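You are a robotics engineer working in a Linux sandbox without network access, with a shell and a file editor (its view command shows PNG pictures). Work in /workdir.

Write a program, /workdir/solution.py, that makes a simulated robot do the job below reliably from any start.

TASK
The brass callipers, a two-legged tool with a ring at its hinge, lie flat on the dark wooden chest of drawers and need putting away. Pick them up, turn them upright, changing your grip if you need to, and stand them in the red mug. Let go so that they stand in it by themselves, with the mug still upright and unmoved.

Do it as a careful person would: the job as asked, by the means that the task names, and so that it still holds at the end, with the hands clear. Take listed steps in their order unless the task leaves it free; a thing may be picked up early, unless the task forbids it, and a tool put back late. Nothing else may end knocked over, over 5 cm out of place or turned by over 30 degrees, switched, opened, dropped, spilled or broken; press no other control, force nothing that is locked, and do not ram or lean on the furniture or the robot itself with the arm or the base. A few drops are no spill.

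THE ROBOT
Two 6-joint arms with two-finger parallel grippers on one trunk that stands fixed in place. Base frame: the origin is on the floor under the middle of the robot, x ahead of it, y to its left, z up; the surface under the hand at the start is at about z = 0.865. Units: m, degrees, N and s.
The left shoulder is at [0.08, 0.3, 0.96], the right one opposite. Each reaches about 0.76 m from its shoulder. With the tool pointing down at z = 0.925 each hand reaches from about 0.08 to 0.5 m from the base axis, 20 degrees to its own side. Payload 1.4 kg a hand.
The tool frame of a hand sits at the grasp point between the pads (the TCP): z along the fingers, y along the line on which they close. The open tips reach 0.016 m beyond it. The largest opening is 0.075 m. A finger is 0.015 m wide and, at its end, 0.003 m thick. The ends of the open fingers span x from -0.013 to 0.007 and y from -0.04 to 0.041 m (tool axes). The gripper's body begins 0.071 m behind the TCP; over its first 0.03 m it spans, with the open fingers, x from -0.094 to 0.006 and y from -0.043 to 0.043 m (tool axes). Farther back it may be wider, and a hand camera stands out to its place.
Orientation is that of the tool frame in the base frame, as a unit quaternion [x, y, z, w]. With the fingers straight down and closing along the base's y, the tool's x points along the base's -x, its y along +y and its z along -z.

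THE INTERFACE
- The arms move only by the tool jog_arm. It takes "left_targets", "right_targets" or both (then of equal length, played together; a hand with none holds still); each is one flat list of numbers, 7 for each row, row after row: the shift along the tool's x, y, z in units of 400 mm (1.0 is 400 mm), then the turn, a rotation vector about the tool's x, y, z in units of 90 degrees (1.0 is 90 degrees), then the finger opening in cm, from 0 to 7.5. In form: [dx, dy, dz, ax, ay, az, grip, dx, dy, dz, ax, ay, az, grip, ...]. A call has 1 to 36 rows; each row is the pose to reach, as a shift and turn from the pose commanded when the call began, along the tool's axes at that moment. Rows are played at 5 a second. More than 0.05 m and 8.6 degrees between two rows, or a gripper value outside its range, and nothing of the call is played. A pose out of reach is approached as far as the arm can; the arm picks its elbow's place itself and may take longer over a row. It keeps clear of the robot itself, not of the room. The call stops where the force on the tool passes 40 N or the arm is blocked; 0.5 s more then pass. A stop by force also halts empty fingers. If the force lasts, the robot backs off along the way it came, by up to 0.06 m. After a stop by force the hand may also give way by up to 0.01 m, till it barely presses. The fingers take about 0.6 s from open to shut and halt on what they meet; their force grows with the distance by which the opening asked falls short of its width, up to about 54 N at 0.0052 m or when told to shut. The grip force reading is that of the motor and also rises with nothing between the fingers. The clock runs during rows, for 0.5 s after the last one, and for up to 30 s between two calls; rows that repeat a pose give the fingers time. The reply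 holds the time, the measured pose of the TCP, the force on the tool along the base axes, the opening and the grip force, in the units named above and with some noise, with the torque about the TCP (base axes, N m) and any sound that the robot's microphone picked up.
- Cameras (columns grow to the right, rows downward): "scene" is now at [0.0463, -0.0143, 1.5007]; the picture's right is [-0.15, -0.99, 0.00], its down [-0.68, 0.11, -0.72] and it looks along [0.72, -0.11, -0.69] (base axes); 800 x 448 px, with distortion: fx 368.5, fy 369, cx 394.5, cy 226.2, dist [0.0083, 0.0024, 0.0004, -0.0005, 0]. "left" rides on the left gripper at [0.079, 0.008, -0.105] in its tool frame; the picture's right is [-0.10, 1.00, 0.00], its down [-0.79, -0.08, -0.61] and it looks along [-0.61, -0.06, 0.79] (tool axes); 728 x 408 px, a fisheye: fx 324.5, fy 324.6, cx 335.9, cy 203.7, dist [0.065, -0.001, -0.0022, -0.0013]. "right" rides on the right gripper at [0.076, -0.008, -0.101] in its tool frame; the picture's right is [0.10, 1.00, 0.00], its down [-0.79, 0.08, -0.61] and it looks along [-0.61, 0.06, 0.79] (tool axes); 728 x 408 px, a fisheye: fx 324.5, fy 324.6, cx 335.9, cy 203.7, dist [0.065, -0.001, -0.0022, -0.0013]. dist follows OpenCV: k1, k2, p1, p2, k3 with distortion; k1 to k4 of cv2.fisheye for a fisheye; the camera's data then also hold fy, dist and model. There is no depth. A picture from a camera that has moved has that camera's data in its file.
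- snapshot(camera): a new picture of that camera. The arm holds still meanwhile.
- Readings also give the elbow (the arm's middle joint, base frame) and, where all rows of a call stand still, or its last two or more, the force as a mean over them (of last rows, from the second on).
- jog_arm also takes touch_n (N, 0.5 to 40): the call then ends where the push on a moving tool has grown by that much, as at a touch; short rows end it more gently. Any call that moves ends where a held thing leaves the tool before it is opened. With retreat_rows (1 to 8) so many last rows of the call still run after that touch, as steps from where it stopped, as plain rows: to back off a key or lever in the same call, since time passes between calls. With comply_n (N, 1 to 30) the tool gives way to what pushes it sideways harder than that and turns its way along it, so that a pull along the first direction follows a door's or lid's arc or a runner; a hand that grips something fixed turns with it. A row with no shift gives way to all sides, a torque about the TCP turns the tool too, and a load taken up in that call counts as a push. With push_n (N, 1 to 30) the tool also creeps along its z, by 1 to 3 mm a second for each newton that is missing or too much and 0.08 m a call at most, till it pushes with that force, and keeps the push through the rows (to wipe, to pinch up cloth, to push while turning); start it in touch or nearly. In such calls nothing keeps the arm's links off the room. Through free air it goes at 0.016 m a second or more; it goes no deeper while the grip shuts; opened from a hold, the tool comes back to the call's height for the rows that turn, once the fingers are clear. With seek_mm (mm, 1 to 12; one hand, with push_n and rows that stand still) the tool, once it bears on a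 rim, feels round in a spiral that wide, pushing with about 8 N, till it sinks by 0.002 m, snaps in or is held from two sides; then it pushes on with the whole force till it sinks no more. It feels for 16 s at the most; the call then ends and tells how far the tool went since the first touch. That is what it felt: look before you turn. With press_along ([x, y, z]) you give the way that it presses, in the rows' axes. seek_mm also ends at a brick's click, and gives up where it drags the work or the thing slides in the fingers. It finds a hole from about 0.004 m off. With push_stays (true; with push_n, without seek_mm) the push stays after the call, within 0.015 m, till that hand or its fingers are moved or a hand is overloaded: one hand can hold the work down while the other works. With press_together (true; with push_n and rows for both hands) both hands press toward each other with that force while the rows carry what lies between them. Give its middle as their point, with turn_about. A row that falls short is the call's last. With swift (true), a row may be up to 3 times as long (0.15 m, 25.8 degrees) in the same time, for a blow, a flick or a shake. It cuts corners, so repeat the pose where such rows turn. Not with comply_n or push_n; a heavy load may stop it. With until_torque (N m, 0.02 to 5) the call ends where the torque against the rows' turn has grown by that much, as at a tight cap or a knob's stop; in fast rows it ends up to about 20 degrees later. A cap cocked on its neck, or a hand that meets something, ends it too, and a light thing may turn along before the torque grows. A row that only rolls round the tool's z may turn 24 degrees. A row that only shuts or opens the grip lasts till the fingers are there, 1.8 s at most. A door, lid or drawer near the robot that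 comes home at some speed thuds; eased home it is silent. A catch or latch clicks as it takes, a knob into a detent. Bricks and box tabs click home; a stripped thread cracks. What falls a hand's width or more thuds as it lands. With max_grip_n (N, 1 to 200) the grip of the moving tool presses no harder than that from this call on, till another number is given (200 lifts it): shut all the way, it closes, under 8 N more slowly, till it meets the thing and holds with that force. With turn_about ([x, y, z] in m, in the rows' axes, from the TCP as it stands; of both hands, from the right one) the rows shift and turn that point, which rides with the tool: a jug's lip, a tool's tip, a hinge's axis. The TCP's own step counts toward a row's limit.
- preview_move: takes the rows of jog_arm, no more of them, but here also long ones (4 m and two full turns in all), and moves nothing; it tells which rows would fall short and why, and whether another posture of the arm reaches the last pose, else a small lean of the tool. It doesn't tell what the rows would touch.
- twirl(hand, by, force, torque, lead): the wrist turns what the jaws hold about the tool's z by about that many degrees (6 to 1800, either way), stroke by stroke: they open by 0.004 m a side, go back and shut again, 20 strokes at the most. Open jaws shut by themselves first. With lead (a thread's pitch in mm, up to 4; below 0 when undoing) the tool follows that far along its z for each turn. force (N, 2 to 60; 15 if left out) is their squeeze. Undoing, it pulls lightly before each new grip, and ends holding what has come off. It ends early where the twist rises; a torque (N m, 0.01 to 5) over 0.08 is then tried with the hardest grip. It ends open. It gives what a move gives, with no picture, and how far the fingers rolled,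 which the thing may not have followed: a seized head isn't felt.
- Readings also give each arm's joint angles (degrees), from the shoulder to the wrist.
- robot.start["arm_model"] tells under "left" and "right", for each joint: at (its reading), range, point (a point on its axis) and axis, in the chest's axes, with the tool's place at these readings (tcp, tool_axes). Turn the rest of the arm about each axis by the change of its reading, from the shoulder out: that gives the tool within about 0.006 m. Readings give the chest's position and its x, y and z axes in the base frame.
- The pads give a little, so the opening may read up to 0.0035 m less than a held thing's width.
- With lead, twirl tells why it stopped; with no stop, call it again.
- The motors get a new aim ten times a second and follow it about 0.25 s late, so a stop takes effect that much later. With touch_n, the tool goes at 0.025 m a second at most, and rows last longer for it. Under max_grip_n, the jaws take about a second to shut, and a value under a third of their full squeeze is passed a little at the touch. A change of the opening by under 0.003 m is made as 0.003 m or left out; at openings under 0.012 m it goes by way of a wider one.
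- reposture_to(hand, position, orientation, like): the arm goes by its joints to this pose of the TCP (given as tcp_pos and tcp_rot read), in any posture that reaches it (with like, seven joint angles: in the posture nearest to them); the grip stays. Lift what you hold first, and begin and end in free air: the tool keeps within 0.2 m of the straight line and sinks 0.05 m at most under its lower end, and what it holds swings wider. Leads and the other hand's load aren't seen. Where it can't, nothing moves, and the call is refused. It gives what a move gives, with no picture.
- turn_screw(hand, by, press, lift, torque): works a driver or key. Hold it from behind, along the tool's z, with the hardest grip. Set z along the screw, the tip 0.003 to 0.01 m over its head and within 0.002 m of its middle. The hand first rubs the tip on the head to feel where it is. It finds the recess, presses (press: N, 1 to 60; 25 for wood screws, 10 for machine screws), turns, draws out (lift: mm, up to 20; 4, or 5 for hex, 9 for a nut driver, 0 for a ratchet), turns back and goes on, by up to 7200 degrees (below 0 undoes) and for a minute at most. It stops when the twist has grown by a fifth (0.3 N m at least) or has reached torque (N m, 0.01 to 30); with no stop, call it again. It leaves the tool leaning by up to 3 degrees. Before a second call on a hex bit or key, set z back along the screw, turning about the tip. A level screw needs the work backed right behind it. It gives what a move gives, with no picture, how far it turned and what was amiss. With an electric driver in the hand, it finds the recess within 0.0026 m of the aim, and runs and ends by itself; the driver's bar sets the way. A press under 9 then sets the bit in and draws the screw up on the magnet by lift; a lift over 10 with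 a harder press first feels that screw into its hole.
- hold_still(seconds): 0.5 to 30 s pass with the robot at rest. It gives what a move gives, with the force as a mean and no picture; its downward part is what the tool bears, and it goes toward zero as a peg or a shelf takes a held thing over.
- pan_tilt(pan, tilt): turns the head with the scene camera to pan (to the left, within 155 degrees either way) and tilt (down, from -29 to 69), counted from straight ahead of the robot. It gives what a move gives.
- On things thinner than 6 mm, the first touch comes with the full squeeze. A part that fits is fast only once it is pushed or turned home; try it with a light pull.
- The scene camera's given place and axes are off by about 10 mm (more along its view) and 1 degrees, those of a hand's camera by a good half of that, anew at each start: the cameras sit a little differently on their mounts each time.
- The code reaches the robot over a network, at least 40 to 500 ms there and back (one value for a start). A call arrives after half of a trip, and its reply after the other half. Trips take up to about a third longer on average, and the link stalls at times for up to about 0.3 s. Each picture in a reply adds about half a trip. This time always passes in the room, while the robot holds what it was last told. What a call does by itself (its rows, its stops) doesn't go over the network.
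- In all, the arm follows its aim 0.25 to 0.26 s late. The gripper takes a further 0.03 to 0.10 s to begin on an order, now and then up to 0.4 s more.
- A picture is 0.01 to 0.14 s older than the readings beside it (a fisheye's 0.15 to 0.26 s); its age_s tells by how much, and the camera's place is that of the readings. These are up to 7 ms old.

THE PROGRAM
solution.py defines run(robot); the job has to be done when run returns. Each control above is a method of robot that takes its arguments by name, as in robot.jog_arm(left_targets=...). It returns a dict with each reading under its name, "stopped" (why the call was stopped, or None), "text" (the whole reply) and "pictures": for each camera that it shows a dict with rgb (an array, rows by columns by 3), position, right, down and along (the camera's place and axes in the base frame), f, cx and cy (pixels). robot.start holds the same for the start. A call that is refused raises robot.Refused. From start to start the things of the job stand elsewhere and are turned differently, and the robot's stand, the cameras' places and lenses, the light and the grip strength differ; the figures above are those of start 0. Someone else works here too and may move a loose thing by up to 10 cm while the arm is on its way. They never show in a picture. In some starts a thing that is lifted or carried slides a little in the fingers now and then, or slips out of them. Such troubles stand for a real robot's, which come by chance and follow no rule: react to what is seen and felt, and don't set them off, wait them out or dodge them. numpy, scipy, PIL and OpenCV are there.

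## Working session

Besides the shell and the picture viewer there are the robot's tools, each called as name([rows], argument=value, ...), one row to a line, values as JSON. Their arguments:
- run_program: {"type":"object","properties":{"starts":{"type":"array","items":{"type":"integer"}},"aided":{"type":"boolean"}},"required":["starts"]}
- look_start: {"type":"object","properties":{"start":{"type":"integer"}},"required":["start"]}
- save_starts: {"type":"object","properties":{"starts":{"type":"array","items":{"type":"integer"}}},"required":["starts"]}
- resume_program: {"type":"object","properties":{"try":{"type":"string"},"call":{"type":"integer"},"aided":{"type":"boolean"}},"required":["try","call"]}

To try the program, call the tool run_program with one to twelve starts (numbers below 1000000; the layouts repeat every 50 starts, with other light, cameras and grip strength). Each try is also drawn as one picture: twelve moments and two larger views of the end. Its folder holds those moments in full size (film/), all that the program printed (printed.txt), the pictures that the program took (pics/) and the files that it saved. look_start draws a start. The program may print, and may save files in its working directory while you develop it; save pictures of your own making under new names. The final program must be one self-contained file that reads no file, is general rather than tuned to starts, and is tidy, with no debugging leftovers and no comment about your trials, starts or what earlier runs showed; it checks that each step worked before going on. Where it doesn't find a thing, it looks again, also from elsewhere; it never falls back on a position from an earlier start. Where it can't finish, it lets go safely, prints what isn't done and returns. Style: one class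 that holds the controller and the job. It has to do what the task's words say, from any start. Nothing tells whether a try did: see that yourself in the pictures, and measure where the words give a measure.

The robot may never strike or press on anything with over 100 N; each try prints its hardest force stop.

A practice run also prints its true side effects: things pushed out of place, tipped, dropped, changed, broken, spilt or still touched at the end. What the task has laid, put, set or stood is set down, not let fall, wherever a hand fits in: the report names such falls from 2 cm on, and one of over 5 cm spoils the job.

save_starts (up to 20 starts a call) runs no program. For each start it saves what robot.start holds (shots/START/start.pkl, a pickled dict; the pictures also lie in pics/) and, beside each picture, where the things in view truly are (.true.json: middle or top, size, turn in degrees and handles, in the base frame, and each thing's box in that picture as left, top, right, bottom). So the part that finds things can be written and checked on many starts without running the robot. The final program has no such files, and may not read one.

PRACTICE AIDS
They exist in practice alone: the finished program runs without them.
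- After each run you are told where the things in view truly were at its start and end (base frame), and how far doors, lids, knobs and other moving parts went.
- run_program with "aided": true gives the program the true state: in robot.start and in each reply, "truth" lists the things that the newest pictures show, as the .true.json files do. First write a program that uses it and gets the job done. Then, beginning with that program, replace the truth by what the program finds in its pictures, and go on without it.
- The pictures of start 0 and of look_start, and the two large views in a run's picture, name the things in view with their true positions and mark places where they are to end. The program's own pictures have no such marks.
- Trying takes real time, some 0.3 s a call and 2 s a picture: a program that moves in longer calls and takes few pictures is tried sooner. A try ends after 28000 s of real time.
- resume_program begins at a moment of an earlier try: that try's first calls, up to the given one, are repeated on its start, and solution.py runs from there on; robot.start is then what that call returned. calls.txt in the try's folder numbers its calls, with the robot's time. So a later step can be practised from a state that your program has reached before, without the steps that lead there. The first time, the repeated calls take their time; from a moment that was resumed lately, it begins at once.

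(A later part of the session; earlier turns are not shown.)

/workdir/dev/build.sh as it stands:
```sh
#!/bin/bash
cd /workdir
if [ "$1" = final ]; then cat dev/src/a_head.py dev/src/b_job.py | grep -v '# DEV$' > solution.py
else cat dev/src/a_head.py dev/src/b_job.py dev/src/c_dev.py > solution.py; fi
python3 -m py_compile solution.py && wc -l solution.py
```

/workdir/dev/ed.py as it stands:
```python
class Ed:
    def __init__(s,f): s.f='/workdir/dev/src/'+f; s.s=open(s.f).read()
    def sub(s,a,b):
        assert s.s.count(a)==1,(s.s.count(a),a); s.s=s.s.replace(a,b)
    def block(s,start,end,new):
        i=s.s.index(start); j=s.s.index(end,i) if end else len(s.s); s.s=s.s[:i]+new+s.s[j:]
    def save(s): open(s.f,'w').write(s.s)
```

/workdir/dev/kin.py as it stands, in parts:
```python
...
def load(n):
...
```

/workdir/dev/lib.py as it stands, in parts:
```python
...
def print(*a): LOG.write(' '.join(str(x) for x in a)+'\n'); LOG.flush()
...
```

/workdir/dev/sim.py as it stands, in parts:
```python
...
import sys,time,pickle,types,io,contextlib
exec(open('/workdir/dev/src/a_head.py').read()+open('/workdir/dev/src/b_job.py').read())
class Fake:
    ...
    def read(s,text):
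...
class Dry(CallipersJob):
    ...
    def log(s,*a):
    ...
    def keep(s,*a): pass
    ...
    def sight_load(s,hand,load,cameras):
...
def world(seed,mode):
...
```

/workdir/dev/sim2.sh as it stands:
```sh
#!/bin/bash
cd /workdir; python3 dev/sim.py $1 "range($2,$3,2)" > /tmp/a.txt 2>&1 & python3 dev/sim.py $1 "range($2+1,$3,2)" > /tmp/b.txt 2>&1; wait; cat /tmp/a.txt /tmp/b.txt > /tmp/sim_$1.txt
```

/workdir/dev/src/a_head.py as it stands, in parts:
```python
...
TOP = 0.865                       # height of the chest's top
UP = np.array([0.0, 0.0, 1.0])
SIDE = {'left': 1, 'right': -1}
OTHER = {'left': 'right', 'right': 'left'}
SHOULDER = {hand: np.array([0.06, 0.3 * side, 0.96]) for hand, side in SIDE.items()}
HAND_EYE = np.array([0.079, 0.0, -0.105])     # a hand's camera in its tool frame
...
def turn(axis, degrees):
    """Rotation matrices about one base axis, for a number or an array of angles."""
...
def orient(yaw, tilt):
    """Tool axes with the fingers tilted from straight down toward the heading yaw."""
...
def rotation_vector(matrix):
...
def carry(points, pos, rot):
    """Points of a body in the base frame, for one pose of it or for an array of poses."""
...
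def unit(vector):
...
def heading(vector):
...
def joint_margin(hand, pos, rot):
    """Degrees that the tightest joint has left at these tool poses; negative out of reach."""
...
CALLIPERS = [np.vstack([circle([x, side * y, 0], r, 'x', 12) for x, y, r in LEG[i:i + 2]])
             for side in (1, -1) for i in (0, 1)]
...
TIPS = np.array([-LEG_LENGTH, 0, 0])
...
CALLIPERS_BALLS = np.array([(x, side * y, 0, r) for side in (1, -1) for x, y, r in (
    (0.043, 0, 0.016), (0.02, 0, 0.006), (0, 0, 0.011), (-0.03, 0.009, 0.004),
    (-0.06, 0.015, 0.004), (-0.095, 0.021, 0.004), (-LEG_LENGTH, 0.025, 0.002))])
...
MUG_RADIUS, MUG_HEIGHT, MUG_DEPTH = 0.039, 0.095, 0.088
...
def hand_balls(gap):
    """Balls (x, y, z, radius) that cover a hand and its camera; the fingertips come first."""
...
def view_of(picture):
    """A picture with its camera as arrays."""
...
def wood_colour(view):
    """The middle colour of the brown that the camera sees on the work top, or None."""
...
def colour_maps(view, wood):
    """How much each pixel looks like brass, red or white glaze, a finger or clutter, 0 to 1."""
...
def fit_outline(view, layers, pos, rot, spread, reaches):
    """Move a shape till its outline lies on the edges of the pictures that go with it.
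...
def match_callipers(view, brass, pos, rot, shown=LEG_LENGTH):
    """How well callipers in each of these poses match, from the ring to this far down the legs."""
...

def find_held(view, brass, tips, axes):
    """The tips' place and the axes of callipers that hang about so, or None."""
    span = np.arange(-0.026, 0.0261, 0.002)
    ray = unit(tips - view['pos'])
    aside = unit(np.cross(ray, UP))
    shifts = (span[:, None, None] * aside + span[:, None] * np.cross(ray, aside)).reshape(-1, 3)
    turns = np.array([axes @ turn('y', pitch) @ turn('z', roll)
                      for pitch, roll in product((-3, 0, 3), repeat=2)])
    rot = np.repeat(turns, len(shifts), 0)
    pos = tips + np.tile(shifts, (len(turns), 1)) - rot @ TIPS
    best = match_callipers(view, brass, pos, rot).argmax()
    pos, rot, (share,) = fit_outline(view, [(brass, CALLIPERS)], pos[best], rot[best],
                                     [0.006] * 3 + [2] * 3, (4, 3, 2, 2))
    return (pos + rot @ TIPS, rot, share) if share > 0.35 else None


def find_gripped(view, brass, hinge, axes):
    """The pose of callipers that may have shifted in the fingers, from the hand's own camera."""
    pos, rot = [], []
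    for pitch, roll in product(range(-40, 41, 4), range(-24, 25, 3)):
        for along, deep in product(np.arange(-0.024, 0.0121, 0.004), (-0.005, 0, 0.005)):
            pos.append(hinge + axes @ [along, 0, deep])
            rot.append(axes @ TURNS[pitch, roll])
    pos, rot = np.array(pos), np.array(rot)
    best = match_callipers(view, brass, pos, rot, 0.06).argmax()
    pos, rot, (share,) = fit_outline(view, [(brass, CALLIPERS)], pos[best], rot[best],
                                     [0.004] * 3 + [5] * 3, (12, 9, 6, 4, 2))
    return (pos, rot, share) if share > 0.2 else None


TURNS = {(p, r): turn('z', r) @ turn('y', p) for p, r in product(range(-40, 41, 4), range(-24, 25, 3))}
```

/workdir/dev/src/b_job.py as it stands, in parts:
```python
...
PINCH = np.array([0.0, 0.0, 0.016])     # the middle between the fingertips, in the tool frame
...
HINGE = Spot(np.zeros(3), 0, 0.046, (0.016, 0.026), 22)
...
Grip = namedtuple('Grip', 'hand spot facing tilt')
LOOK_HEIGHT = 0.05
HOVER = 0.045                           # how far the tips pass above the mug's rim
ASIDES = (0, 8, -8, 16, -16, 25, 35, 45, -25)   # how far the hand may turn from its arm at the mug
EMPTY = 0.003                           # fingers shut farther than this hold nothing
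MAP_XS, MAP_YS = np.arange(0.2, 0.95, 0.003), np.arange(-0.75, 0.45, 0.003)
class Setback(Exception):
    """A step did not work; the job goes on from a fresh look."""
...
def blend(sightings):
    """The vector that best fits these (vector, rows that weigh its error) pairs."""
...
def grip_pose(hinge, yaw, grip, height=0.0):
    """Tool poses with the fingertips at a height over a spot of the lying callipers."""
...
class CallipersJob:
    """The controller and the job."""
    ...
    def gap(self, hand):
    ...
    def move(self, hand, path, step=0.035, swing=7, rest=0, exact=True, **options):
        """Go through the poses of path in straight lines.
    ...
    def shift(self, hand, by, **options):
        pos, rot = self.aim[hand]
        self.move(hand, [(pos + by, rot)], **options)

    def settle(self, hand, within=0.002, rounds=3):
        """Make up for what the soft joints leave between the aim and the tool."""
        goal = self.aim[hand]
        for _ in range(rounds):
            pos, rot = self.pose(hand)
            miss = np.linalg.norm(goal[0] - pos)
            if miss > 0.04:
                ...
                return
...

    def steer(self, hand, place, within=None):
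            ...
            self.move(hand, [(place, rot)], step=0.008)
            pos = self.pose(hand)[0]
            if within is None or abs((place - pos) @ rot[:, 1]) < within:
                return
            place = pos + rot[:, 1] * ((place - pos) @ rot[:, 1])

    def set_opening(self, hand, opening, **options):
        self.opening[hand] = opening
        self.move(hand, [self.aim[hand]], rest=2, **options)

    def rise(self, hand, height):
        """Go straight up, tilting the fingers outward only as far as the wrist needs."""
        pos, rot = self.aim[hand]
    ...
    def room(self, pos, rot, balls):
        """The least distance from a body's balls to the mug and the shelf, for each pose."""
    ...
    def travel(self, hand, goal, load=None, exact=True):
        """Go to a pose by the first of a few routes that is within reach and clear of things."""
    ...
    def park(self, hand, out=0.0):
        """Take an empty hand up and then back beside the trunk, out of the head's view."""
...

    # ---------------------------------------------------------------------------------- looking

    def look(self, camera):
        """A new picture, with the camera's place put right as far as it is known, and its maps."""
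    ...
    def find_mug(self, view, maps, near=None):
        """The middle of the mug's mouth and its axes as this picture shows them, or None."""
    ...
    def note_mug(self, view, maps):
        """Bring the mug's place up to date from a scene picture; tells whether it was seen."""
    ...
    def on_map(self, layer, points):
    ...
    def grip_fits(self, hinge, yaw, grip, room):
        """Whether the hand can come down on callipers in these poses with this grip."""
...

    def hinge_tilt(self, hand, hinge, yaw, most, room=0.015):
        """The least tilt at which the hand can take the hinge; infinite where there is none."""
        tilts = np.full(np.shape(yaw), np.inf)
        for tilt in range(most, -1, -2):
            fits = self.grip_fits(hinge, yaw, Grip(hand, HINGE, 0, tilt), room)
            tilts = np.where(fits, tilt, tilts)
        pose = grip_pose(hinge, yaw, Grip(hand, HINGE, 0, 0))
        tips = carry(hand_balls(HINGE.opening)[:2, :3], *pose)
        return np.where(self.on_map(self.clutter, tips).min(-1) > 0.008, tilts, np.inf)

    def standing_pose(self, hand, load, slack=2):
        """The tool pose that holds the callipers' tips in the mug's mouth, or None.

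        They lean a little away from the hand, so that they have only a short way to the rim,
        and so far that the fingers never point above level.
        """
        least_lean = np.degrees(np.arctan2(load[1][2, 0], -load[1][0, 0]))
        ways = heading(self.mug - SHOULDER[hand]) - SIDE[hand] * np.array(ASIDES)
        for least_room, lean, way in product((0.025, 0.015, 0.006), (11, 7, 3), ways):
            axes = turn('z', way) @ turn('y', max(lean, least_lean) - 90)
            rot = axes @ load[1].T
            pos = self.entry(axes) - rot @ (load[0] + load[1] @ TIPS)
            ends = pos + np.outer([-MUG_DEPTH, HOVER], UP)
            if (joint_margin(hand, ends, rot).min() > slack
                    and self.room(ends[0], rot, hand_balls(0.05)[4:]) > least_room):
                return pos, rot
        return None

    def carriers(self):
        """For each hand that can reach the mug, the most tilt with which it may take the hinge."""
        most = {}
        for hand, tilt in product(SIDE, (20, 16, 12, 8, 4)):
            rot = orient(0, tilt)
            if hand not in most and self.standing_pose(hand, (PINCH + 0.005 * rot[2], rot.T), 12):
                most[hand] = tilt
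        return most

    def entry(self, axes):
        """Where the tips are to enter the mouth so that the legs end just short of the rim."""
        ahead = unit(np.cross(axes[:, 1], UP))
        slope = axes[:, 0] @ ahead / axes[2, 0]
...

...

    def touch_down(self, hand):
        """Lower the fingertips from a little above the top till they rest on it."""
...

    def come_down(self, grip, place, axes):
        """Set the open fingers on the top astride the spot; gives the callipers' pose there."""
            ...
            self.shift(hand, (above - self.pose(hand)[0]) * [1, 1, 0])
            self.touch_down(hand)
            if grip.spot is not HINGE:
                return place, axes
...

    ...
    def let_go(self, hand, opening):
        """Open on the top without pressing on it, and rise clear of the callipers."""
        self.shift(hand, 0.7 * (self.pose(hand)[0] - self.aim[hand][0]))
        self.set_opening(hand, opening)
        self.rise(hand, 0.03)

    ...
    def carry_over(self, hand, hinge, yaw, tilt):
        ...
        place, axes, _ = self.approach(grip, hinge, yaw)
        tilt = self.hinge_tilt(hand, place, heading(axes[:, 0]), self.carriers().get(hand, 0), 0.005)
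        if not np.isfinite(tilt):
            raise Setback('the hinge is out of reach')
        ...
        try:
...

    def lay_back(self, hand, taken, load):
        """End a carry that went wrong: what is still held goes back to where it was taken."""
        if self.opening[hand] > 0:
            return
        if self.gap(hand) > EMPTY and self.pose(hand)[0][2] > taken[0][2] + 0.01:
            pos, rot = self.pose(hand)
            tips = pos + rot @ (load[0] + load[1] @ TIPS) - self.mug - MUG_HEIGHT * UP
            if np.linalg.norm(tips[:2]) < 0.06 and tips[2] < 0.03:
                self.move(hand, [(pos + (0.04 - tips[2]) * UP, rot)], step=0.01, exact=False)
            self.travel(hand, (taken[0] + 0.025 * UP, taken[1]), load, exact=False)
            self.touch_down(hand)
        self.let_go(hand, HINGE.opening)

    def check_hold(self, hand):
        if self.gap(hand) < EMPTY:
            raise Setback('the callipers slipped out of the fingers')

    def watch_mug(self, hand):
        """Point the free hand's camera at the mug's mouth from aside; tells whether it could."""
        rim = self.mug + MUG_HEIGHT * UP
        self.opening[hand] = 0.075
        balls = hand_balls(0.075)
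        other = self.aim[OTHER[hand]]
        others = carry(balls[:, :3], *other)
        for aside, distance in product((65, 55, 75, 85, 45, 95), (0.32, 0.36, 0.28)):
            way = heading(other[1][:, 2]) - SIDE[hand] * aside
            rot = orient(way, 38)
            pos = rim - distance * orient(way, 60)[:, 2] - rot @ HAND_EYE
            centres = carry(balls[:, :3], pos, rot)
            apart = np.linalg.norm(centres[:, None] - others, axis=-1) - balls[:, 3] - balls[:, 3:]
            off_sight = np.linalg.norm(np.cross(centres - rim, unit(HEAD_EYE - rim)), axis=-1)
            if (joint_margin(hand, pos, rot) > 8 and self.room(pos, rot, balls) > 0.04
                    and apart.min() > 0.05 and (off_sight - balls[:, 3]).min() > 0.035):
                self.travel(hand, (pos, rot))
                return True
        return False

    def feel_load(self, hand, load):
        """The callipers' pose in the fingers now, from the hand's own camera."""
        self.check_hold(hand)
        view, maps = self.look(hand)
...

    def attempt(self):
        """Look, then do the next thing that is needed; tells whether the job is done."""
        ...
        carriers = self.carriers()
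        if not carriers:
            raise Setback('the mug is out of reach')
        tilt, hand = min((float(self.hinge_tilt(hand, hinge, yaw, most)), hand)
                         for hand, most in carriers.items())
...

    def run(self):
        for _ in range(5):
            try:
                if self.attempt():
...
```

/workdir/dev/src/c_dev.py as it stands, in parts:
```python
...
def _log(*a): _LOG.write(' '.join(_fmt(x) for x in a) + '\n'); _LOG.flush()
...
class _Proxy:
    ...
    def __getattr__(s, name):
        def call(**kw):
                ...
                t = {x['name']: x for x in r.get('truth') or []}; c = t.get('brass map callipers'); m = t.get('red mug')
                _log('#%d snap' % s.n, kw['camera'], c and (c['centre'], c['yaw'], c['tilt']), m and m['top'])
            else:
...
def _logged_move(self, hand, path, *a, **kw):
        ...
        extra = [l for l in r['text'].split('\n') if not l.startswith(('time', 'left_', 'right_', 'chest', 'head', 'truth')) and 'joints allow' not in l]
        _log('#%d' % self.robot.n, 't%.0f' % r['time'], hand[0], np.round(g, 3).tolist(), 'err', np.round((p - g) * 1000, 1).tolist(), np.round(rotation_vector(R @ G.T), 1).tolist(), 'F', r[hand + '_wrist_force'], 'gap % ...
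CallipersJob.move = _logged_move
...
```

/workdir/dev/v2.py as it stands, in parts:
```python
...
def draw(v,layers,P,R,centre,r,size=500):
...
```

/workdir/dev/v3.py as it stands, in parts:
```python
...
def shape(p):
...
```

View /workdir/dev/z.png

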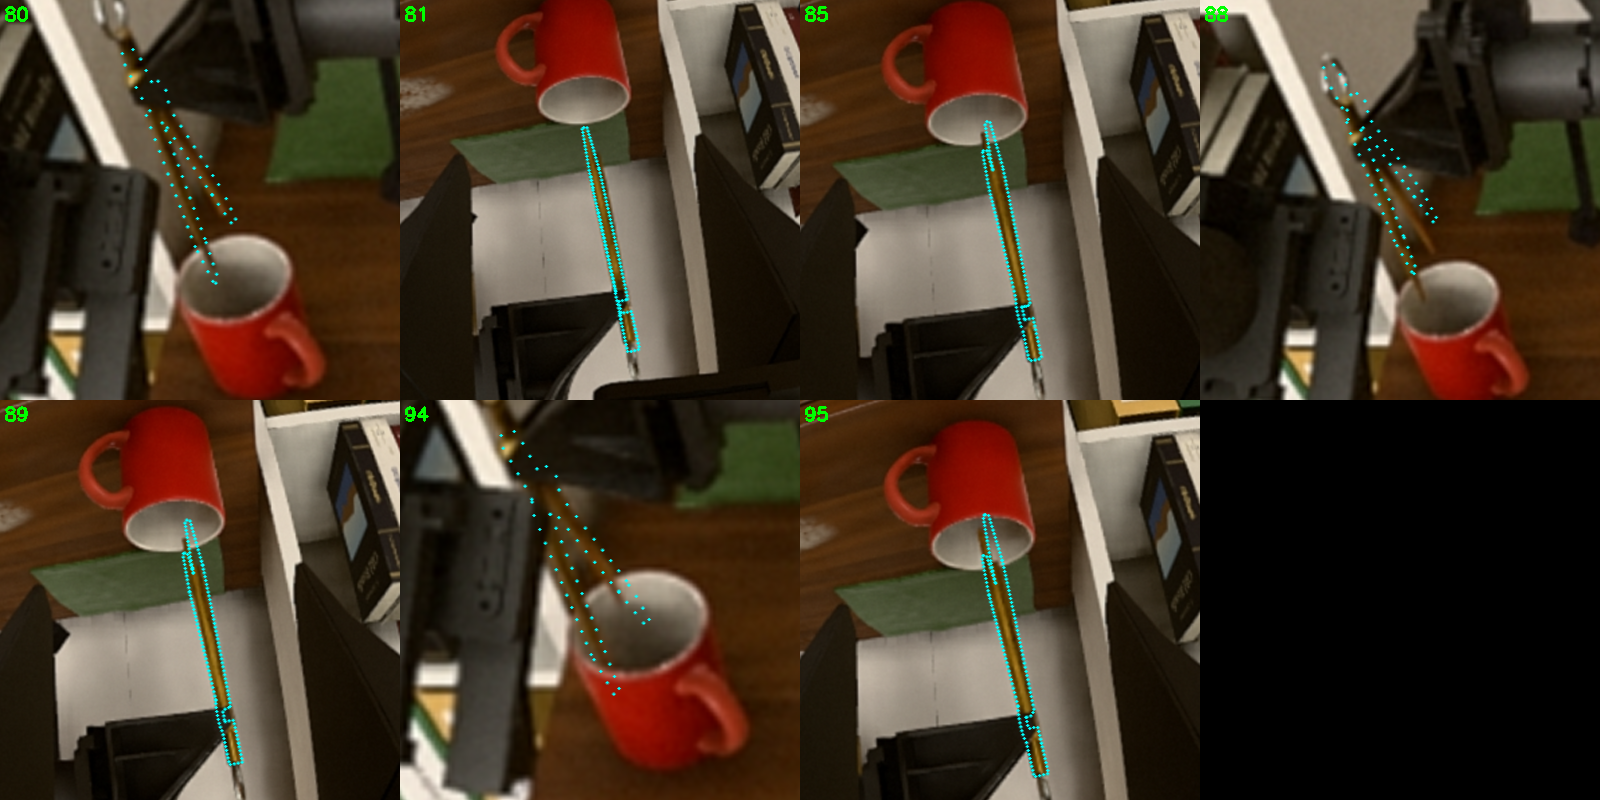

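```bash
cd /workdir; cat > dev/e.py <<'E'
import sys; sys.path.insert(0,'/workdir/dev')
from ed import Ed
e=Ed('a_head.py')
e.block('def find_held(',None,'''def find_held(view, brass, tips, axes):
    """The tips' place, the axes and the share of outline found, for callipers that hang about so."""
    span = np.arange(-0.03, 0.0301, 0.002)
    aside = unit(np.cross(tips - view['pos'], UP))
    shifts = (span[:, None, None] * aside + span[9:-9:2, None] * UP).reshape(-1, 3)
    turns = np.array([axes @ turn('y', pitch) @ turn('z', roll)
                      for pitch, roll in product((-6, -3, 0, 3, 6), repeat=2)])
    rot = np.repeat(turns, len(shifts), 0)
    pos = tips + np.tile(shifts, (len(turns), 1)) - rot @ TIPS
    best = match_callipers(view, brass, pos, rot).argmax()
    pos, rot, (share,) = fit_outline(view, [(brass, CALLIPERS)], pos[best], rot[best],
                                     [0.003] * 3 + [2] * 3, (4, 3, 2, 2))
    return pos + rot @ TIPS, rot, share


def find_gripped(view, brass, hinge, axes):
    """The hinge's place, the axes and the share of outline found, from the holding hand's camera.

    The hinge stays between the fingertips, so its distance from the camera is kept.
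    """
    hinge, axes = (hinge - view['pos']) @ view['rot'], view['rot'].T @ axes
    local = {**view, 'pos': np.zeros(3), 'rot': np.eye(3)}
    pitch, roll, down = (a.ravel() for a in np.meshgrid(
        np.arange(-44, 45, 4), np.arange(-24, 25, 3), np.arange(-0.021, 0.0091, 0.002)))
    pos, rot = hinge + down[:, None] * [0, 1, 0], axes @ turn('z', roll) @ turn('y', pitch)
    best = match_callipers(local, brass, pos, rot, 0.06).argmax()
    pos, rot, (share,) = fit_outline(local, [(brass, CALLIPERS)], pos[best], rot[best],
                                     [0.002, 0.002, 0.0001, 3, 0.5, 3], (12, 9, 6, 4, 2))
    return view['pos'] + view['rot'] @ pos, view['rot'] @ rot, share
''')
e.save()
E
python3 dev/e.py; cat > dev/own.py <<'E'
import sys,glob,pickle,time; sys.path.insert(0,'/workdir/dev')
from v2 import *
ims=[]
for d in sorted(glob.glob(f'/workdir/runs/{sys.argv[1]}*')):
    K=pickle.load(open(d+'/keep.pkl','rb')); print(d); wood=None; load=None
    for tag,x in K:
        if tag=='snap':
            last=x
            if x['camera']=='right':
                v=view_of(x['picture']); w=wood_colour(v); wood=wood if w is None else w
                st=x['state']; tp=np.array(st['right_tcp_pos']); tr=Rotation.from_quat(st['right_tcp_rot']).as_matrix()
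                if tp[2]<0.89:
                    tilt=np.degrees(np.arccos(-tr[2,2])); r=orient(0,tilt); load=(np.array([0,0,0.011]),r.T)
        if tag=='fit' and x[5] is None:
            v['pos']=x[1]; m=colour_maps(v,wood); t0=time.time()
            P,R,sh=find_gripped(v,m['brass'],tp+tr@load[0],tr@load[1])
            print(' ',last['n'],'tilt %.0f'%tilt,np.round(((P-tp)@tr-load[0])*1000,1),np.round(rotation_vector(tr.T@R@load[1].T),1),'%.2f'%sh,'%.1fs'%(time.time()-t0))
            ims.append(draw(v,[CALLIPERS],P,R,P-0.02*R[:,0],170,320))
ims=ims[::2][:10]
while len(ims)%5: ims.append(ims[0]*0)
cv2.imwrite('/workdir/dev/z.png',np.vstack([np.hstack(ims[i:i+5]) for i in range(0,len(ims),5)])[...,::-1])
E
python3 dev/own.py 013
```

```text
/workdir/runs/013_start28
  40 tilt 6 [1.5 0.5 1.1] [-0.7 -1.7  0.9] 0.50 0.2s
  81 tilt 5 [-1.3 -0.5 -0.9] [-2.8 -0.6 -0.2] 0.49 0.1s
  84 tilt 5 [3.  0.2 2.3] [-0.6  4.8 -0.6] 0.37 0.1s
/workdir/runs/013_start3
  56 tilt 15 [ 1.9 -0.3  1.5] [-0.4  1.2 -1.6] 0.44 0.1s
  59 tilt 15 [2.3 0.5 1.7] [ 1.8 -2.8 -4. ] 0.46 0.1s
  63 tilt 15 [2.6 0.2 2. ] [ 1.8 -2.1 -3.9] 0.44 0.1s
  67 tilt 15 [2.7 0.4 2. ] [ 1.8 -2.1 -4. ] 0.44 0.1s
  101 tilt 13 [2.7 0.1 2.1] [-2.1  1.   2.1] 0.47 0.1s
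  121 tilt 20 [2.7 0.2 2. ] [ 3.   1.8 -1.6] 0.41 0.1s
  124 tilt 20 [2.9 0.4 2.2] [ 3.7  2.2 -2. ] 0.39 0.2s
  130 tilt 20 [2.6 0.4 1.9] [ 3.7  1.8 -2. ] 0.38 0.2s
  136 tilt 20 [2.5 0.1 1.9] [ 3.5  1.6 -1.8] 0.37 0.2s
  142 tilt 20 [3.4 0.1 2.6] [ 3.7  2.7 -1.9] 0.36 0.2s
  147 tilt 20 [3.4 0.3 2.6] [ 3.6  2.4 -1.9] 0.37 0.1s
/workdir/runs/013_start4
  76 tilt 2 [0.3 0.3 0.2] [-0.2  2.2 -2.6] 0.49 0.2s
  79 tilt 2 [2.1 0.1 1.6] [-0.1  1.5 -2.7] 0.47 0.1s
  83 tilt 2 [2.  0.2 1.6] [-0.4  2.3 -2.8] 0.46 0.1s
  87 tilt 2 [ 1.3 -0.   1. ] [-0.2  1.7 -2.9] 0.47 0.1s
  93 tilt 2 [2.  0.2 1.5] [-0.2  2.1 -2.9] 0.45 0.1s
```

```bash
cd /workdir; cp -r dev/src dev/src_v3; cat > dev/e.py <<'E'
import sys; sys.path.insert(0,'/workdir/dev')
from ed import Ed
e=Ed('b_job.py')
e.sub("""EMPTY = 0.003 ""","""HELD_UP = 0.012                         # a tool this far above its command is resting on something
BEST_TILT = 10                          # lays the ends of the fingers flat on the top
EMPTY = 0.003 """)
e.block("    def settle(self","    def set_opening(",'''    def lag(self, hand):
        """How far the soft joints leave the tool from its command."""
        return self.pose(hand)[0] - self.aim[hand][0]

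    def settle(self, hand, within=0.002, rounds=3):
        """Bring the tool to the pose last commanded, by commanding beyond it."""
        goal = self.aim[hand]
        for _ in range(rounds):
            pos, rot = self.pose(hand)
            miss, askew = goal[0] - pos, goal[1] @ rot.T
            if np.linalg.norm(miss) > 0.05:
                raise Setback(f'the {hand} arm did not get to its aim')
            if np.linalg.norm(miss) < within and np.linalg.norm(rotation_vector(askew)) < 1.5:
                return
            self.move(hand, [(self.aim[hand][0] + 0.85 * miss, askew @ self.aim[hand][1])], rest=1)

    def steer(self, hand, place, within=None):
        """Go to a place from where the tool really is, then make up for its lag sideways."""
        self.shift(hand, place - self.pose(hand)[0], step=0.008)
        for _ in range(3 if within else 0):
            pos, rot = self.pose(hand)
            aside = (place - pos) @ rot[:, 1]
            if abs(aside) < within:
                return
            self.shift(hand, aside * rot[:, 1], rest=1)

''')
e.block("        pos, rot = self.aim[hand]\n        home =","    # ---------------------------------------------------------------------------------- looking",
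'''        pos = self.pose(hand)[0]
        home = np.array([0.25, (0.36 + out) * SIDE[hand], 0.99]), orient(0, 15)
        if np.linalg.norm(pos - home[0]) < 0.025:
            return
        if pos[2] < TOP + LOOK_HEIGHT:
            self.rise(hand, TOP + LOOK_HEIGHT + 0.02 - pos[2])
        self.travel(hand, home, exact=False)
        if np.linalg.norm(self.lag(hand)) > 0.012:
            self.aim[hand] = self.pose(hand)

''')
e.block("    def hinge_tilt(","    def entry(",'''    def hinge_tilt(self, hand, hinge, yaw, most, room=0.015):
        """The best tilt up to most at which the hand can take the hinge; infinite if there is none."""
        tilts = np.full(np.shape(yaw), np.inf)
        for tilt in sorted(range(2, most + 1, 2), key=lambda tilt: -abs(tilt - BEST_TILT + 0.5)):
            fits = self.grip_fits(hinge, yaw, Grip(hand, HINGE, 0, tilt), room)
            tilts = np.where(fits, tilt, tilts)
        pose = grip_pose(hinge, yaw, Grip(hand, HINGE, 0, 0))
        tips = carry(hand_balls(HINGE.opening)[:2, :3], *pose)
        return np.where(self.on_map(self.clutter, tips).min(-1) > 0.008, tilts, np.inf)

    def standing_pose(self, hand, load, spares=(0.02, 0.012, 0.004)):
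        """The tool pose that holds the callipers' tips in the mug's mouth, or None.

        They lean a little away from the hand, so that they have only a short way to the rim,
        and so far that the fingers never point above level.  Some reach is left to spare.
        """
        least_lean = np.degrees(np.arctan2(load[1][2, 0], -load[1][0, 0]))
        outward = heading(self.mug - SHOULDER[hand])
        ways = outward - SIDE[hand] * np.array(ASIDES)
        for spare, least_room, lean, way in product(spares, (0.025, 0.015, 0.006), (11, 7), ways):
            axes = turn('z', way) @ turn('y', max(lean, least_lean) - 90)
            rot = axes @ load[1].T
            pos = self.entry(axes) - rot @ (load[0] + load[1] @ TIPS)
            ends = pos + np.outer([-MUG_DEPTH, HOVER, HOVER], UP)
            ends[2] += spare * turn('z', outward)[:, 0]
            if (joint_margin(hand, ends, rot).min() > 2
                    and self.room(ends[0], rot, hand_balls(0.05)[4:]) > least_room):
                return pos, rot
        return None

    def carriers(self):
        """For each hand that can reach the mug, the most tilt with which it may take the hinge."""
        most = {}
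        for spare in (0.02, 0.008):
            for hand, tilt in product(SIDE, (16, 12, 8)):
                rot = orient(0, tilt)
                load = PINCH + 0.005 * rot[2], rot.T
                if hand not in most and self.standing_pose(hand, load, [spare]):
                    most[hand] = tilt
            if most:
                return most
        raise Setback('the mug is out of reach')

''')
e.block("    def touch_down(","    def come_down(",'''    def touch_down(self, hand, first, highest=np.inf):
        """Go down by first, then in short steps till the tool rests lightly on something.

        Above the height highest, only a clear push counts as resting.
        """
        self.shift(hand, -first * UP, step=0.008)
        for _ in range(12):
            height = self.pose(hand)[0][2]
            self.shift(hand, -0.004 * UP, rest=1)
            lag = self.lag(hand)[2]
            if height - self.pose(hand)[0][2] < 0.0012 and (height < highest or lag > HELD_UP):
                self.shift(hand, max(0.004, lag - 0.005) * UP)
                return
        raise Setback('nothing was met on the way down')

''')
e.sub("""            self.touch_down(hand)
            if grip.spot is not HINGE:""","""            self.touch_down(hand, 0.022)
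            if grip.spot is not HINGE:""")
e.sub("""        self.shift(hand, 0.7 * (self.pose(hand)[0] - self.aim[hand][0]))
        self.set_opening(hand, opening)""","""        self.shift(hand, 0.7 * self.lag(hand))
        self.set_opening(hand, opening)""")
e.sub("""        tilt = self.hinge_tilt(hand, place, heading(axes[:, 0]), self.carriers().get(hand, 0), 0.005)
""","""        tilt = self.hinge_tilt(hand, place, heading(axes[:, 0]), tilt + 4, 0.005)
""")
e.block("    def lay_back(","    def attempt(",'''    def lay_back(self, hand, taken, load):
        """End a carry that went wrong: what is still held goes back to where it was taken."""
        if self.opening[hand] > 0:
            return
        if self.gap(hand) > EMPTY and self.pose(hand)[0][2] > taken[0][2] + 0.01:
            self.draw_out(hand, load)
            self.travel(hand, (taken[0] + 0.03 * UP, taken[1]), load, exact=False)
            self.touch_down(hand, 0.02, taken[0][2] + 0.004)
        self.let_go(hand, HINGE.opening)

    def draw_out(self, hand, load):
        """Lift the held callipers clear of the mug if they are in it or close above it."""
        pos, rot = self.pose(hand)
        tips = pos + rot @ (load[0] + load[1] @ TIPS) - self.mug - MUG_HEIGHT * UP
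        if np.linalg.norm(tips[:2]) < 0.06 and tips[2] < HOVER - 0.015:
            self.shift(hand, (HOVER - tips[2]) * UP, step=0.01, exact=False)

    def check_hold(self, hand):
        if self.gap(hand) < EMPTY:
            raise Setback('the callipers slipped out of the fingers')

    def feel_load(self, hand, load):
        """The callipers' pose in the fingers: the same load, unless the hand's camera shows a slip."""
        self.check_hold(hand)
        view, maps = self.look(hand)
        pos, rot = self.pose(hand)
        hinge, axes = pos + rot @ load[0], rot @ load[1]
        place, found, share = find_gripped(view, maps['brass'], hinge, axes)
        self.log('gripped', (place - hinge) @ rot, rotation_vector(rot.T @ found @ load[1].T), share)  # DEV
        self.keep('fit', (hand, view['pos'], view['rot'], place, found, None))  # DEV
        slip = np.linalg.norm(place - hinge) / 0.007, np.linalg.norm(rotation_vector(found @ axes.T)) / 8
        return ((place - pos) @ rot, rot.T @ found) if share > 0.22 and max(slip) > 1 else load

    def watch_posts(self, hand):
        """Poses, two if there is room, from which the free hand sees the mug from different sides."""
        rim = self.mug + MUG_HEIGHT * UP
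        balls = hand_balls(0.075)
        carrier = self.aim[OTHER[hand]]
        others = carry(balls[:, :3], *carrier)
        posts = {}
        for aside, tilt, distance in product(range(45, 111, 5), (38, 26, 50), (0.32, 0.36, 0.41, 0.28)):
            way = heading(carrier[1][:, 2]) - SIDE[hand] * aside
            rot = orient(way, tilt)
            pos = rim - distance * orient(way, tilt + 22)[:, 2] - rot @ HAND_EYE
            centres = carry(balls[:, :3], pos, rot)
            apart = np.linalg.norm(centres[:, None] - others, axis=-1) - balls[:, 3] - balls[:, 3:]
            if (aside not in posts and abs(way) < 85 and joint_margin(hand, pos, rot) > 8
                    and self.room(pos, rot, balls) > 0.04 and apart.min() > 0.05):
                posts[aside] = pos, rot
        if not posts:
            return []
        first = min(posts)
        second = min(posts, key=lambda aside: abs(aside - first - 45))
        self.log('posts', first, second, list(posts))  # DEV
        return [posts[second], posts[first]] if second > first + 15 else [posts[first]]

    def sight_tips(self, camera, tips, axes):
        """Where a camera shows the tips against the mug, with rows that weigh that; or None."""
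        view, maps = self.look(camera)
        if camera == 'scene':
            if not self.note_mug(view, maps):
                return None
        else:
            mug = self.find_mug(view, maps, self.mug)
            if mug is None:
                return None
            view['pos'] = self.mug + MUG_HEIGHT * UP + (view['pos'] - mug[0]) @ mug[1]
            view['rot'] = mug[1].T @ view['rot']
        place, found, share = find_held(view, maps['brass'], tips, axes)
        self.log('held', camera, place - tips, rotation_vector(found @ axes.T), share)  # DEV
        self.keep('fit', (camera, view['pos'], view['rot'], place - found @ TIPS, found, self.mug))  # DEV
        if share < 0.4:
            return None
        across = unit(np.cross(place - view['pos'], found[:, 0]))
        return place, across[None] / (0.004 if camera == 'scene' else 0.001)

    def turn_upright(self, hand, load):
        """Raise the hinge till the legs hang down, still over the free place where they lay."""
        pos, rot = self.aim[hand]
        axes = turn('z', heading(rot @ load[1][:, 0])) @ turn('y', BEST_TILT - 90)
        pose = np.r_[pos[:2], TOP + 0.19], axes @ load[1].T
        if joint_margin(hand, *pose) > 4 and self.room(pose[0], axes, CALLIPERS_BALLS) > 0.03:
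            self.travel(hand, pose, load)

    def hover(self, hand, load):
        """Hold the callipers upright over the mug; gives the other hand's places to watch from."""
        pose = self.standing_pose(hand, load)
        if pose is None:
            raise Setback('the mug is out of reach')
        self.park(OTHER[hand])
        self.travel(hand, (pose[0] + HOVER * UP, pose[1]), load)
        self.opening[OTHER[hand]] = 0.075
        return self.watch_posts(OTHER[hand])

    def line_up(self, hand, load):
        """Bring the tips close over the mug's mouth; gives the tool's place with them in it."""
        posts, mug = self.hover(hand, load), self.mug
        error = np.zeros(3)
        for _ in range(8):
            felt = self.feel_load(hand, load)
            pos, rot = self.pose(hand)
            axes = rot @ load[1]
            tips = pos + rot @ load[0] + axes @ TIPS
            sightings = [self.sight_tips('scene', tips + error, axes)]
            if felt is not load or np.linalg.norm(self.mug - mug) > 0.015:
                self.draw_out(hand, load)
                load, posts, mug = felt, self.hover(hand, felt), self.mug
                continue
            for post in posts:
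                self.travel(OTHER[hand], post)
                sightings.append(self.sight_tips(OTHER[hand], tips + error, axes))
            posts.reverse()
            sightings = [sighting for sighting in sightings if sighting]
            if len(sightings) < 2:
                posts, mug = self.hover(hand, load), self.mug
                continue
            error = blend([(tips, np.diag([70, 70, 300])), *sightings]) - tips
            miss = tips + error - self.entry(axes)
            self.log('aim', miss @ turn('z', heading(axes[:, 1]) - 90), 'error', error, 'lean', axes[:, 0])  # DEV
            self.keep('aim', (tips + error - self.mug, axes))  # DEV
            if np.linalg.norm(miss[:2]) < 0.005 and miss[2] < 0.032:
                return pos - miss, load
            self.steer(hand, pos - miss + np.clip(miss[2] - 0.002, 0.018, 0.026) * UP, 0.0012)
        raise Setback('the tips could not be brought over the mug')

    def lower_in(self, hand, mouth):
        """Lower the tips through the mouth to the mug's floor; tells whether they got there."""
        floor = mouth[2] - MUG_DEPTH
        for _ in range(12):
            height = self.pose(hand)[0][2]
            if height < floor + 0.02:
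                self.touch_down(hand, 0.004, floor + 0.012)
                return self.pose(hand)[0][2] < floor + 0.016
            stride = 0.012 if height > mouth[2] - 0.012 else min(0.028, height - floor - 0.016)
            self.steer(hand, np.r_[mouth[:2], height - stride], 0.002)
            self.check_hold(hand)
            if self.lag(hand)[2] > HELD_UP:
                break
        return False

    def stand(self, hand, load):
        """Turn the callipers upright, lower them to the mug's floor and leave them there."""
        load = self.feel_load(hand, load)
        self.turn_upright(hand, load)
        for _ in range(3):
            mouth, load = self.line_up(hand, self.feel_load(hand, load))
            if self.lower_in(hand, mouth):
                self.log('floor', self.pose(hand)[0][2] - mouth[2] + MUG_DEPTH)  # DEV
                self.look(OTHER[hand])  # DEV
                self.set_opening(hand, 0.05, max_grip_n=200)
                back = unit(self.aim[hand][1][:, 2] * [1, 1, 0])
                self.shift(hand, 0.015 * UP - 0.08 * back, step=0.015)
                return
            self.log('TROUBLE not in')  # DEV
            self.draw_out(hand, load)
        raise Setback('the callipers did not go into the mug')

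''')
e.sub("""        if not carriers:
            raise Setback('the mug is out of reach')
""","")
e.sub("for _ in range(5):\n            try:","for _ in range(9):\n            try:")
e.save()
e=Ed('c_dev.py')
e.sub("""_log('#%d' % self.robot.n, 't%.0f' % r['time'], hand[0], np.round(g, 3).tolist(), 'err', np.round((p - g) * 1000, 1).tolist(), np.round(rotation_vector(R @ G.T), 1).tolist(), 'F', r[hand + '_wrist_force'], 'gap %.1f' % (1000 * self.gap(hand)), str(extra)[:200] if extra else '')""",
"""_log('#%d' % self.robot.n, 't%.0f' % r['time'], hand[0], 'at %d %d %.1f' % tuple(p * 1000), 'lag %.0f %.0f %.0f' % tuple((p - g) * 1000), 'r%.1f' % np.linalg.norm(rotation_vector(R @ G.T)), 'g%.1f' % (1000 * self.gap(hand)), str(extra)[:200] if extra else '')""")
e.sub("""c and (c['centre'], c['yaw'], c['tilt']), m and m['top'])""","""c and '%s y%d t%d' % (c['centre'], c['yaw'], c['tilt']), m and str(m['top'][:2]))""")
e.save()
E
python3 dev/e.py; dev/build.sh; cat dev/sim.py
```

```text
1278 solution.py
# kinematic dry run of the job's logic on made-up layouts (perfect arm and perception)
import os; os.environ['OMP_NUM_THREADS']=os.environ['OPENBLAS_NUM_THREADS']='1'
import sys,time,pickle,types,io,contextlib
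exec(open('/workdir/dev/src/a_head.py').read()+open('/workdir/dev/src/b_job.py').read())
class Fake:
    class Refused(Exception): pass
    def __init__(s,w):
        s.w=w; s.p={h:(np.array([0.306,0.3*k,0.885]),orient(0,0)) for h,k in SIDE.items()}; s.gap={h:0.075 for h in SIDE}; s.held=None; s.start=s.read(''); s.worst=1
    def read(s,text):
        r={'stopped':None,'text':text,'head pan, tilt':(0,55)}
        for h in SIDE:
            p,R=s.p[h]; p=p.copy(); p[2]+=max(0,TOP-(p+R@PINCH)[2])
            if s.held and s.held[0]==h:
                t=p+R@(s.held[1]+s.held[2]@TIPS)
                if (R@s.held[2])[2,0]>0.8 and np.linalg.norm(t[:2]-s.w['mug'][:2])<0.03: p[2]+=max(0,TOP+0.007-t[2])
            r[h+'_tcp_pos']=p; r[h+'_tcp_rot']=Rotation.from_matrix(R).as_quat(); r[h+'_finger_gap']=s.gap[h]
        return r
    def jog_arm(s,max_grip_n=None,**kw):
        (k,rows),=kw.items(); h=k.split('_')[0]; p0,R0=s.p[h]; text=''
        for row in np.reshape(rows,(-1,7)):
            p,R=p0+R0@row[:3]*0.4,R0@rotation(row[3:6]*90)
            if joint_margin(h,p,R)<-1: text='out of reach'
            s.p[h]=p,R
        r=s.read(text); p=r[h+'_tcp_pos']; w=s.w
        if row[6]==0 and not s.held:
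            s.held=(h,(w['hinge']-p)@R,R.T@w['axes']); s.gap[h]=0.021 if np.linalg.norm((p+R@PINCH-w['hinge'])[:2])<0.012 else 0.008
        if s.held and s.held[0]==h:
            w['hinge'],w['axes']=p+R@s.held[1],R@s.held[2]
            if row[6]>0: s.held=None
        if row[6]>0: s.gap[h]=row[6]/100
        return s.read(text)
    def pan_tilt(s,**k): return s.read('')
class Dry(CallipersJob):
    notes=[]
    def log(s,*a):
        if a[0]=='plan': s.notes.append('%s %s f%d t%d ->%s yaw %.0f (%.1f)'%(a[2][0][0],(a[2][1][:2]*1000).round().astype(int).tolist(),a[2][2],a[2][3],(a[3][-1]).round(2).tolist(),a[4][1],a[1]))
    def keep(s,*a): pass
    def look(s,c): return None,{'white':None}
    def note_mug(s,*a):
        w=s.robot.w; s.mug=w['mug']; ways=turn('z',w['handle']+np.array([-10,0,10]))[:,:2,0]
        s.columns=np.array([[*s.mug[:2],MUG_RADIUS,TOP+MUG_HEIGHT]]+[[*(s.mug[:2]+way*o),0.013,TOP+0.087] for way in ways for o in (0.05,0.065)]); return True
    def stands_in_mug(s,*a): return s.robot.w['axes'][2,0]>0.8
    def find_lying(s,*a):
        w=s.robot.w; return None if s.stands_in_mug() else (np.r_[w['hinge'][:2],LYING_HEIGHT],heading(w['axes'][:,0]))
    def map_top(s,*a):
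        w=s.robot.w; g=plane_grid(MAP_XS,MAP_YS,TOP); s.map_origin=g[0,0]; u,v=g[...,0]-w['cx'],g[...,1]-w['cy']
        t=((abs(u+0.08)<0.014)&(v<-0.105)&(v>-0.22))|(np.hypot(u+0.08,v+0.25)<0.05)|(np.hypot(u+0.09,v+0.4)<0.05)|(np.hypot(g[...,0]-s.mug[0],g[...,1]-s.mug[1])<0.04)|((u>0.055)&(v>-0.01))|(u>0.26)|(v>0.31)
        own=carry(CALLIPERS_BALLS[:,:3],w['hinge'],w['axes']); t&=(np.linalg.norm(g[...,None,:]-own,axis=-1)-CALLIPERS_BALLS[:,3]).min(-1)>0.018
        s.clutter=ndimage.distance_transform_edt(~t)*0.003; s.pale=0*s.clutter
    def inspect(s,*a): w=s.robot.w; return w['hinge'].copy(),w['axes']
    follow=inspect
    def feel_load(s,hand,load): return load
    def sight_load(s,hand,load,cameras):
        s.notes.append('%s lean %.0f grip %.0f %s'%(hand,np.degrees(np.arcsin((s.pose(hand)[1]@load[1])[2,2])),np.degrees(np.arcsin(load[1][2,0])),'' if len(cameras)>1 else 'NOWATCH')) if 'lean' not in s.notes[-1] else 0
        return load
def world(seed,mode):
    g=np.random.default_rng(seed); cx,cy=g.choice([0.523,0.573,0.623]),g.choice([-0.02,-0.07,-0.12])
    while True:
        mug=np.array([cx+g.uniform(-0.175,-0.01),cy+g.uniform(0.076,0.246),TOP]); hinge=np.array([cx+0.0345,cy,LYING_HEIGHT]); yaw=0.; handle=g.uniform(0,360)
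        d=turn('z',g.uniform(0,360))[:,0]*g.uniform(0.04,0.1)
        if mode=='cal': hinge+=d; yaw=g.uniform(-20,20)
        if mode=='mug': mug+=d
        if mode=='drop': hinge[:2]=cx+g.uniform(-0.19,0.03),cy+g.uniform(-0.08,0.2); yaw=g.uniform(-180,180)
        pts=carry(CALLIPERS_BALLS[:,:3],hinge,turn('z',yaw)); hd=mug+turn('z',handle)[:,0]*0.065
        if (np.linalg.norm((pts-mug)[:,:2],axis=1)-CALLIPERS_BALLS[:,3]).min()>0.05 and np.linalg.norm((pts-hd)[:,:2],axis=1).min()>0.025 and mug[0]>cx-0.18 and mug[1]<cy+0.26 and pts[:,0].min()>cx-0.23 and not ((abs(pts[:,0]-cx+0.08)<0.025)&(pts[:,1]<cy-0.095)).any(): break
    return dict(cx=cx,cy=cy,mug=mug,hinge=hinge,axes=turn('z',yaw),handle=handle)
if __name__=='__main__':
  mode=sys.argv[1]
  for seed in eval(sys.argv[2]):
    w=world(seed,mode); d='%d c(%.2f,%.2f) mug(%.2f,%.2f,%.0f) cal(%.2f,%.2f,%.0f)'%(seed,w['cx'],w['cy'],*w['mug'][:2],w['handle'],*w['hinge'][:2],heading(w['axes'][:,0]))
    front_edge=lambda v:w['cx']-0.22; shelf_corner=lambda *a:np.array([w['cx']-0.09,w['cy']+0.305])
    j=Dry(Fake(w)); j.notes=['']; o=io.StringIO(); t0=time.time()
    with contextlib.redirect_stdout(o): j.run()
    out=o.getvalue().strip().split('\n'); ok=out[-1].startswith('The callipers stand')
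    print('ok  ' if ok and len(out)==1 else 'OK* ' if ok else 'FAIL',d,' | '.join(j.notes),sorted(set(x[9:] for x in out[:-1])) or '','%.0fs'%(time.time()-t0),flush=True)
```

```bash
cd /workdir; python3 - <<'E'
s=open('dev/sim.py').read()
i=s.index("    def sight_load("); j=s.index("def world(")
s=s[:i]+'''    def sight_tips(s,camera,tips,axes): return tips,np.eye(3)/0.001
    def hover(s,hand,load):
        r=CallipersJob.hover(s,hand,load)
        s.notes.append('%s lean %.0f grip %.0f posts %s'%(hand,np.degrees(np.arcsin((s.pose(hand)[1]@load[1])[2,2])),np.degrees(np.arcsin(load[1][2,0])),s.posts if r else 'NOWATCH')); return r
'''+s[j:]
s=s.replace("    def log(s,*a):\n","    def log(s,*a):\n        if a[0]=='posts': s.posts='%d/%d'%a[1:3]\n")
open('dev/sim.py','w').write(s)
E
dev/sim2.sh base 0 30; cut -c1-200 /tmp/sim_base.txt | sed -E 's/cal\([^)]*\)//'
```

```text
Traceback (most recent call last):
  File "/workdir/dev/sim.py", line 75, in <module>
    with contextlib.redirect_stdout(o): j.run()
                                        ~~~~~^^
  File "<string>", line 1226, in run
  File "<string>", line 1218, in attempt
  File "<string>", line 1036, in carry_over
  File "<string>", line 771, in hinge_tilt
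TypeError: 'float' object cannot be interpreted as an integer
Traceback (most recent call last):
  File "/workdir/dev/sim.py", line 75, in <module>
    with contextlib.redirect_stdout(o): j.run()
                                        ~~~~~^^
  File "<string>", line 1226, in run
  File "<string>", line 1218, in attempt
  File "<string>", line 1036, in carry_over
  File "<string>", line 771, in hinge_tilt
TypeError: 'float' object cannot be interpreted as an integer
```

```bash
cd /workdir; cat > dev/e.py <<'E'
import sys; sys.path.insert(0,'/workdir/dev')
from ed import Ed
e=Ed('b_job.py')
e.sub("heading(axes[:, 0]), tilt + 4, 0.005)","heading(axes[:, 0]), self.carriers().get(hand, 0), 0.005)")
e.save()
E
python3 dev/e.py; dev/build.sh; dev/sim2.sh base 0 30; cut -c1-220 /tmp/sim_base.txt | sed -E 's/cal\([^)]*\)//'
```

```text
1278 solution.py
ok   0 c(0.62,-0.07) mug(0.49,0.01,6)   | r [-90, -20] f0 t22 ->[0.52, -0.14] yaw 0 (2.8) | right lean 11 grip 10 posts 45/90  2s
ok   2 c(0.62,-0.02) mug(0.50,0.19,33)   | r [-90, -20] f0 t26 ->[0.49, -0.09] yaw 60 (3.3) | right lean 11 grip 10 posts 45/90  3s
ok   4 c(0.62,-0.12) mug(0.53,0.12,29)   | r [-90, -20] f0 t18 ->[0.54, -0.19] yaw 0 (1.9) | right lean 11 grip 10 posts 45/90  4s
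ok   6 c(0.57,-0.07) mug(0.45,0.07,135)   | r [-90, -20] f0 t14 ->[0.5, -0.11] yaw 0 (1.1) | right lean 11 grip 10 posts 45/90  6s
ok   8 c(0.62,-0.02) mug(0.61,0.11,284)   | r [-90, -20] f0 t26 ->[0.49, -0.09] yaw 60 (3.3) | right lean 10 grip 10 posts 45/85  5s
ok   10 c(0.62,-0.12) mug(0.48,0.10,54)   | r [-90, -20] f0 t18 ->[0.54, -0.19] yaw 0 (1.9) | right lean 11 grip 10 posts 45/90  4s
ok   12 c(0.57,-0.02) mug(0.55,0.09,65)   | r [-90, -20] f0 t18 ->[0.49, -0.08] yaw 0 (1.6) | right lean 11 grip 10 posts 45/90  7s
ok   14 c(0.52,-0.12) mug(0.41,0.08,310)   | r [-75, 18] f0 t6 ->[0.51, -0.13] yaw 0 (0.5) | right lean 11 grip 10 posts 45/90  6s
ok   16 c(0.57,-0.07) mug(0.47,0.02,125)   | r [-90, -20] f0 t14 ->[0.5, -0.11] yaw 0 (1.1) | right lean 11 grip 10 posts 45/90  2s
ok   18 c(0.62,-0.07) mug(0.57,0.05,30)   | r [-90, -20] f0 t22 ->[0.52, -0.14] yaw 0 (2.8) | right lean 11 grip 10 posts 45/90  4s
ok   20 c(0.62,-0.02) mug(0.52,0.08,188)   | r [-90, -20] f0 t26 ->[0.49, -0.09] yaw 60 (3.3) | right lean 11 grip 10 posts 45/90  1s
ok   22 c(0.62,-0.07) mug(0.48,0.02,235)   | r [-90, -20] f0 t22 ->[0.52, -0.14] yaw 10 (2.8) | right lean 11 grip 10 posts 45/90  1s
ok   24 c(0.57,-0.02) mug(0.46,0.15,182)   | r [-90, -20] f0 t18 ->[0.49, -0.08] yaw 0 (1.6) | right lean 11 grip 10 posts 45/90  7s
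ok   26 c(0.62,-0.07) mug(0.49,0.02,257)   | r [-90, -20] f0 t22 ->[0.52, -0.14] yaw 20 (3.9) | right lean 11 grip 10 posts 45/90  1s
ok   28 c(0.57,-0.12) mug(0.54,0.09,12)   | r [-75, -18] f0 t10 ->[0.52, -0.15] yaw 0 (0.9) | right lean 11 grip 10 posts 45/90  5s
ok   1 c(0.57,-0.07) mug(0.55,0.03,342)   | r [-90, -20] f0 t14 ->[0.5, -0.11] yaw 0 (1.1) | right lean 11 grip 10 posts 45/85  6s
ok   3 c(0.62,-0.02) mug(0.49,0.19,210)   | r [-90, -20] f0 t26 ->[0.49, -0.09] yaw 60 (3.3) | right lean 11 grip 10 posts 55/100  3s
ok   5 c(0.62,-0.12) mug(0.58,0.04,103)   | r [-90, -20] f0 t18 ->[0.54, -0.19] yaw 0 (1.9) | right lean 11 grip 10 posts 45/90  4s
ok   7 c(0.62,-0.07) mug(0.60,0.14,81)   | r [-90, 20] f0 t30 ->[0.51, -0.14] yaw 50 (3.0) | right lean 8 grip 8 posts 45/90  4s
ok   9 c(0.57,-0.12) mug(0.45,0.06,280)   | r [-75, -18] f0 t10 ->[0.52, -0.15] yaw 0 (0.9) | right lean 11 grip 10 posts 45/90  5s
ok   11 c(0.52,-0.02) mug(0.43,0.16,10)   | r [-90, -20] f0 t6 ->[0.48, -0.08] yaw 0 (0.8) | right lean 11 grip 10 posts 45/90  8s
ok   13 c(0.62,-0.12) mug(0.59,0.09,94)   | r [-90, -20] f0 t18 ->[0.54, -0.19] yaw 0 (1.9) | right lean 11 grip 10 posts 45/90  4s
ok   15 c(0.62,-0.12) mug(0.58,0.01,16)   | r [-90, -20] f0 t18 ->[0.54, -0.19] yaw 0 (1.9) | right lean 11 grip 10 posts 45/85  4s
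ok   17 c(0.62,-0.12) mug(0.47,0.05,133)   | r [-90, -20] f0 t18 ->[0.54, -0.19] yaw 0 (1.9) | right lean 11 grip 10 posts 45/90  4s
ok   19 c(0.57,-0.07) mug(0.55,0.05,22)   | r [-90, -20] f0 t14 ->[0.5, -0.11] yaw 0 (1.1) | right lean 11 grip 10 posts 45/85  6s
ok   21 c(0.52,-0.12) mug(0.45,0.08,32)   | r [-75, 18] f0 t6 ->[0.51, -0.13] yaw 0 (0.5) | right lean 11 grip 10 posts 45/90  6s
ok   23 c(0.52,-0.12) mug(0.45,-0.02,41)   | r [-75, -18] f0 t6 ->[0.51, -0.13] yaw 0 (0.5) | right lean 11 grip 10 posts 45/90  3s
ok   25 c(0.57,-0.02) mug(0.40,0.09,132)   | r [-90, -20] f0 t18 ->[0.49, -0.08] yaw 0 (1.6) | right lean 11 grip 10 posts 45/90  7s
ok   27 c(0.52,-0.12) mug(0.40,-0.02,116)   | r [-75, -18] f0 t6 ->[0.51, -0.13] yaw 0 (0.5) | right lean 11 grip 10 posts 45/90  5s
ok   29 c(0.62,-0.02) mug(0.53,0.14,95)   | r [-90, -20] f0 t26 ->[0.49, -0.09] yaw 60 (3.3) | right lean 11 grip 10 posts 45/90  2s
```

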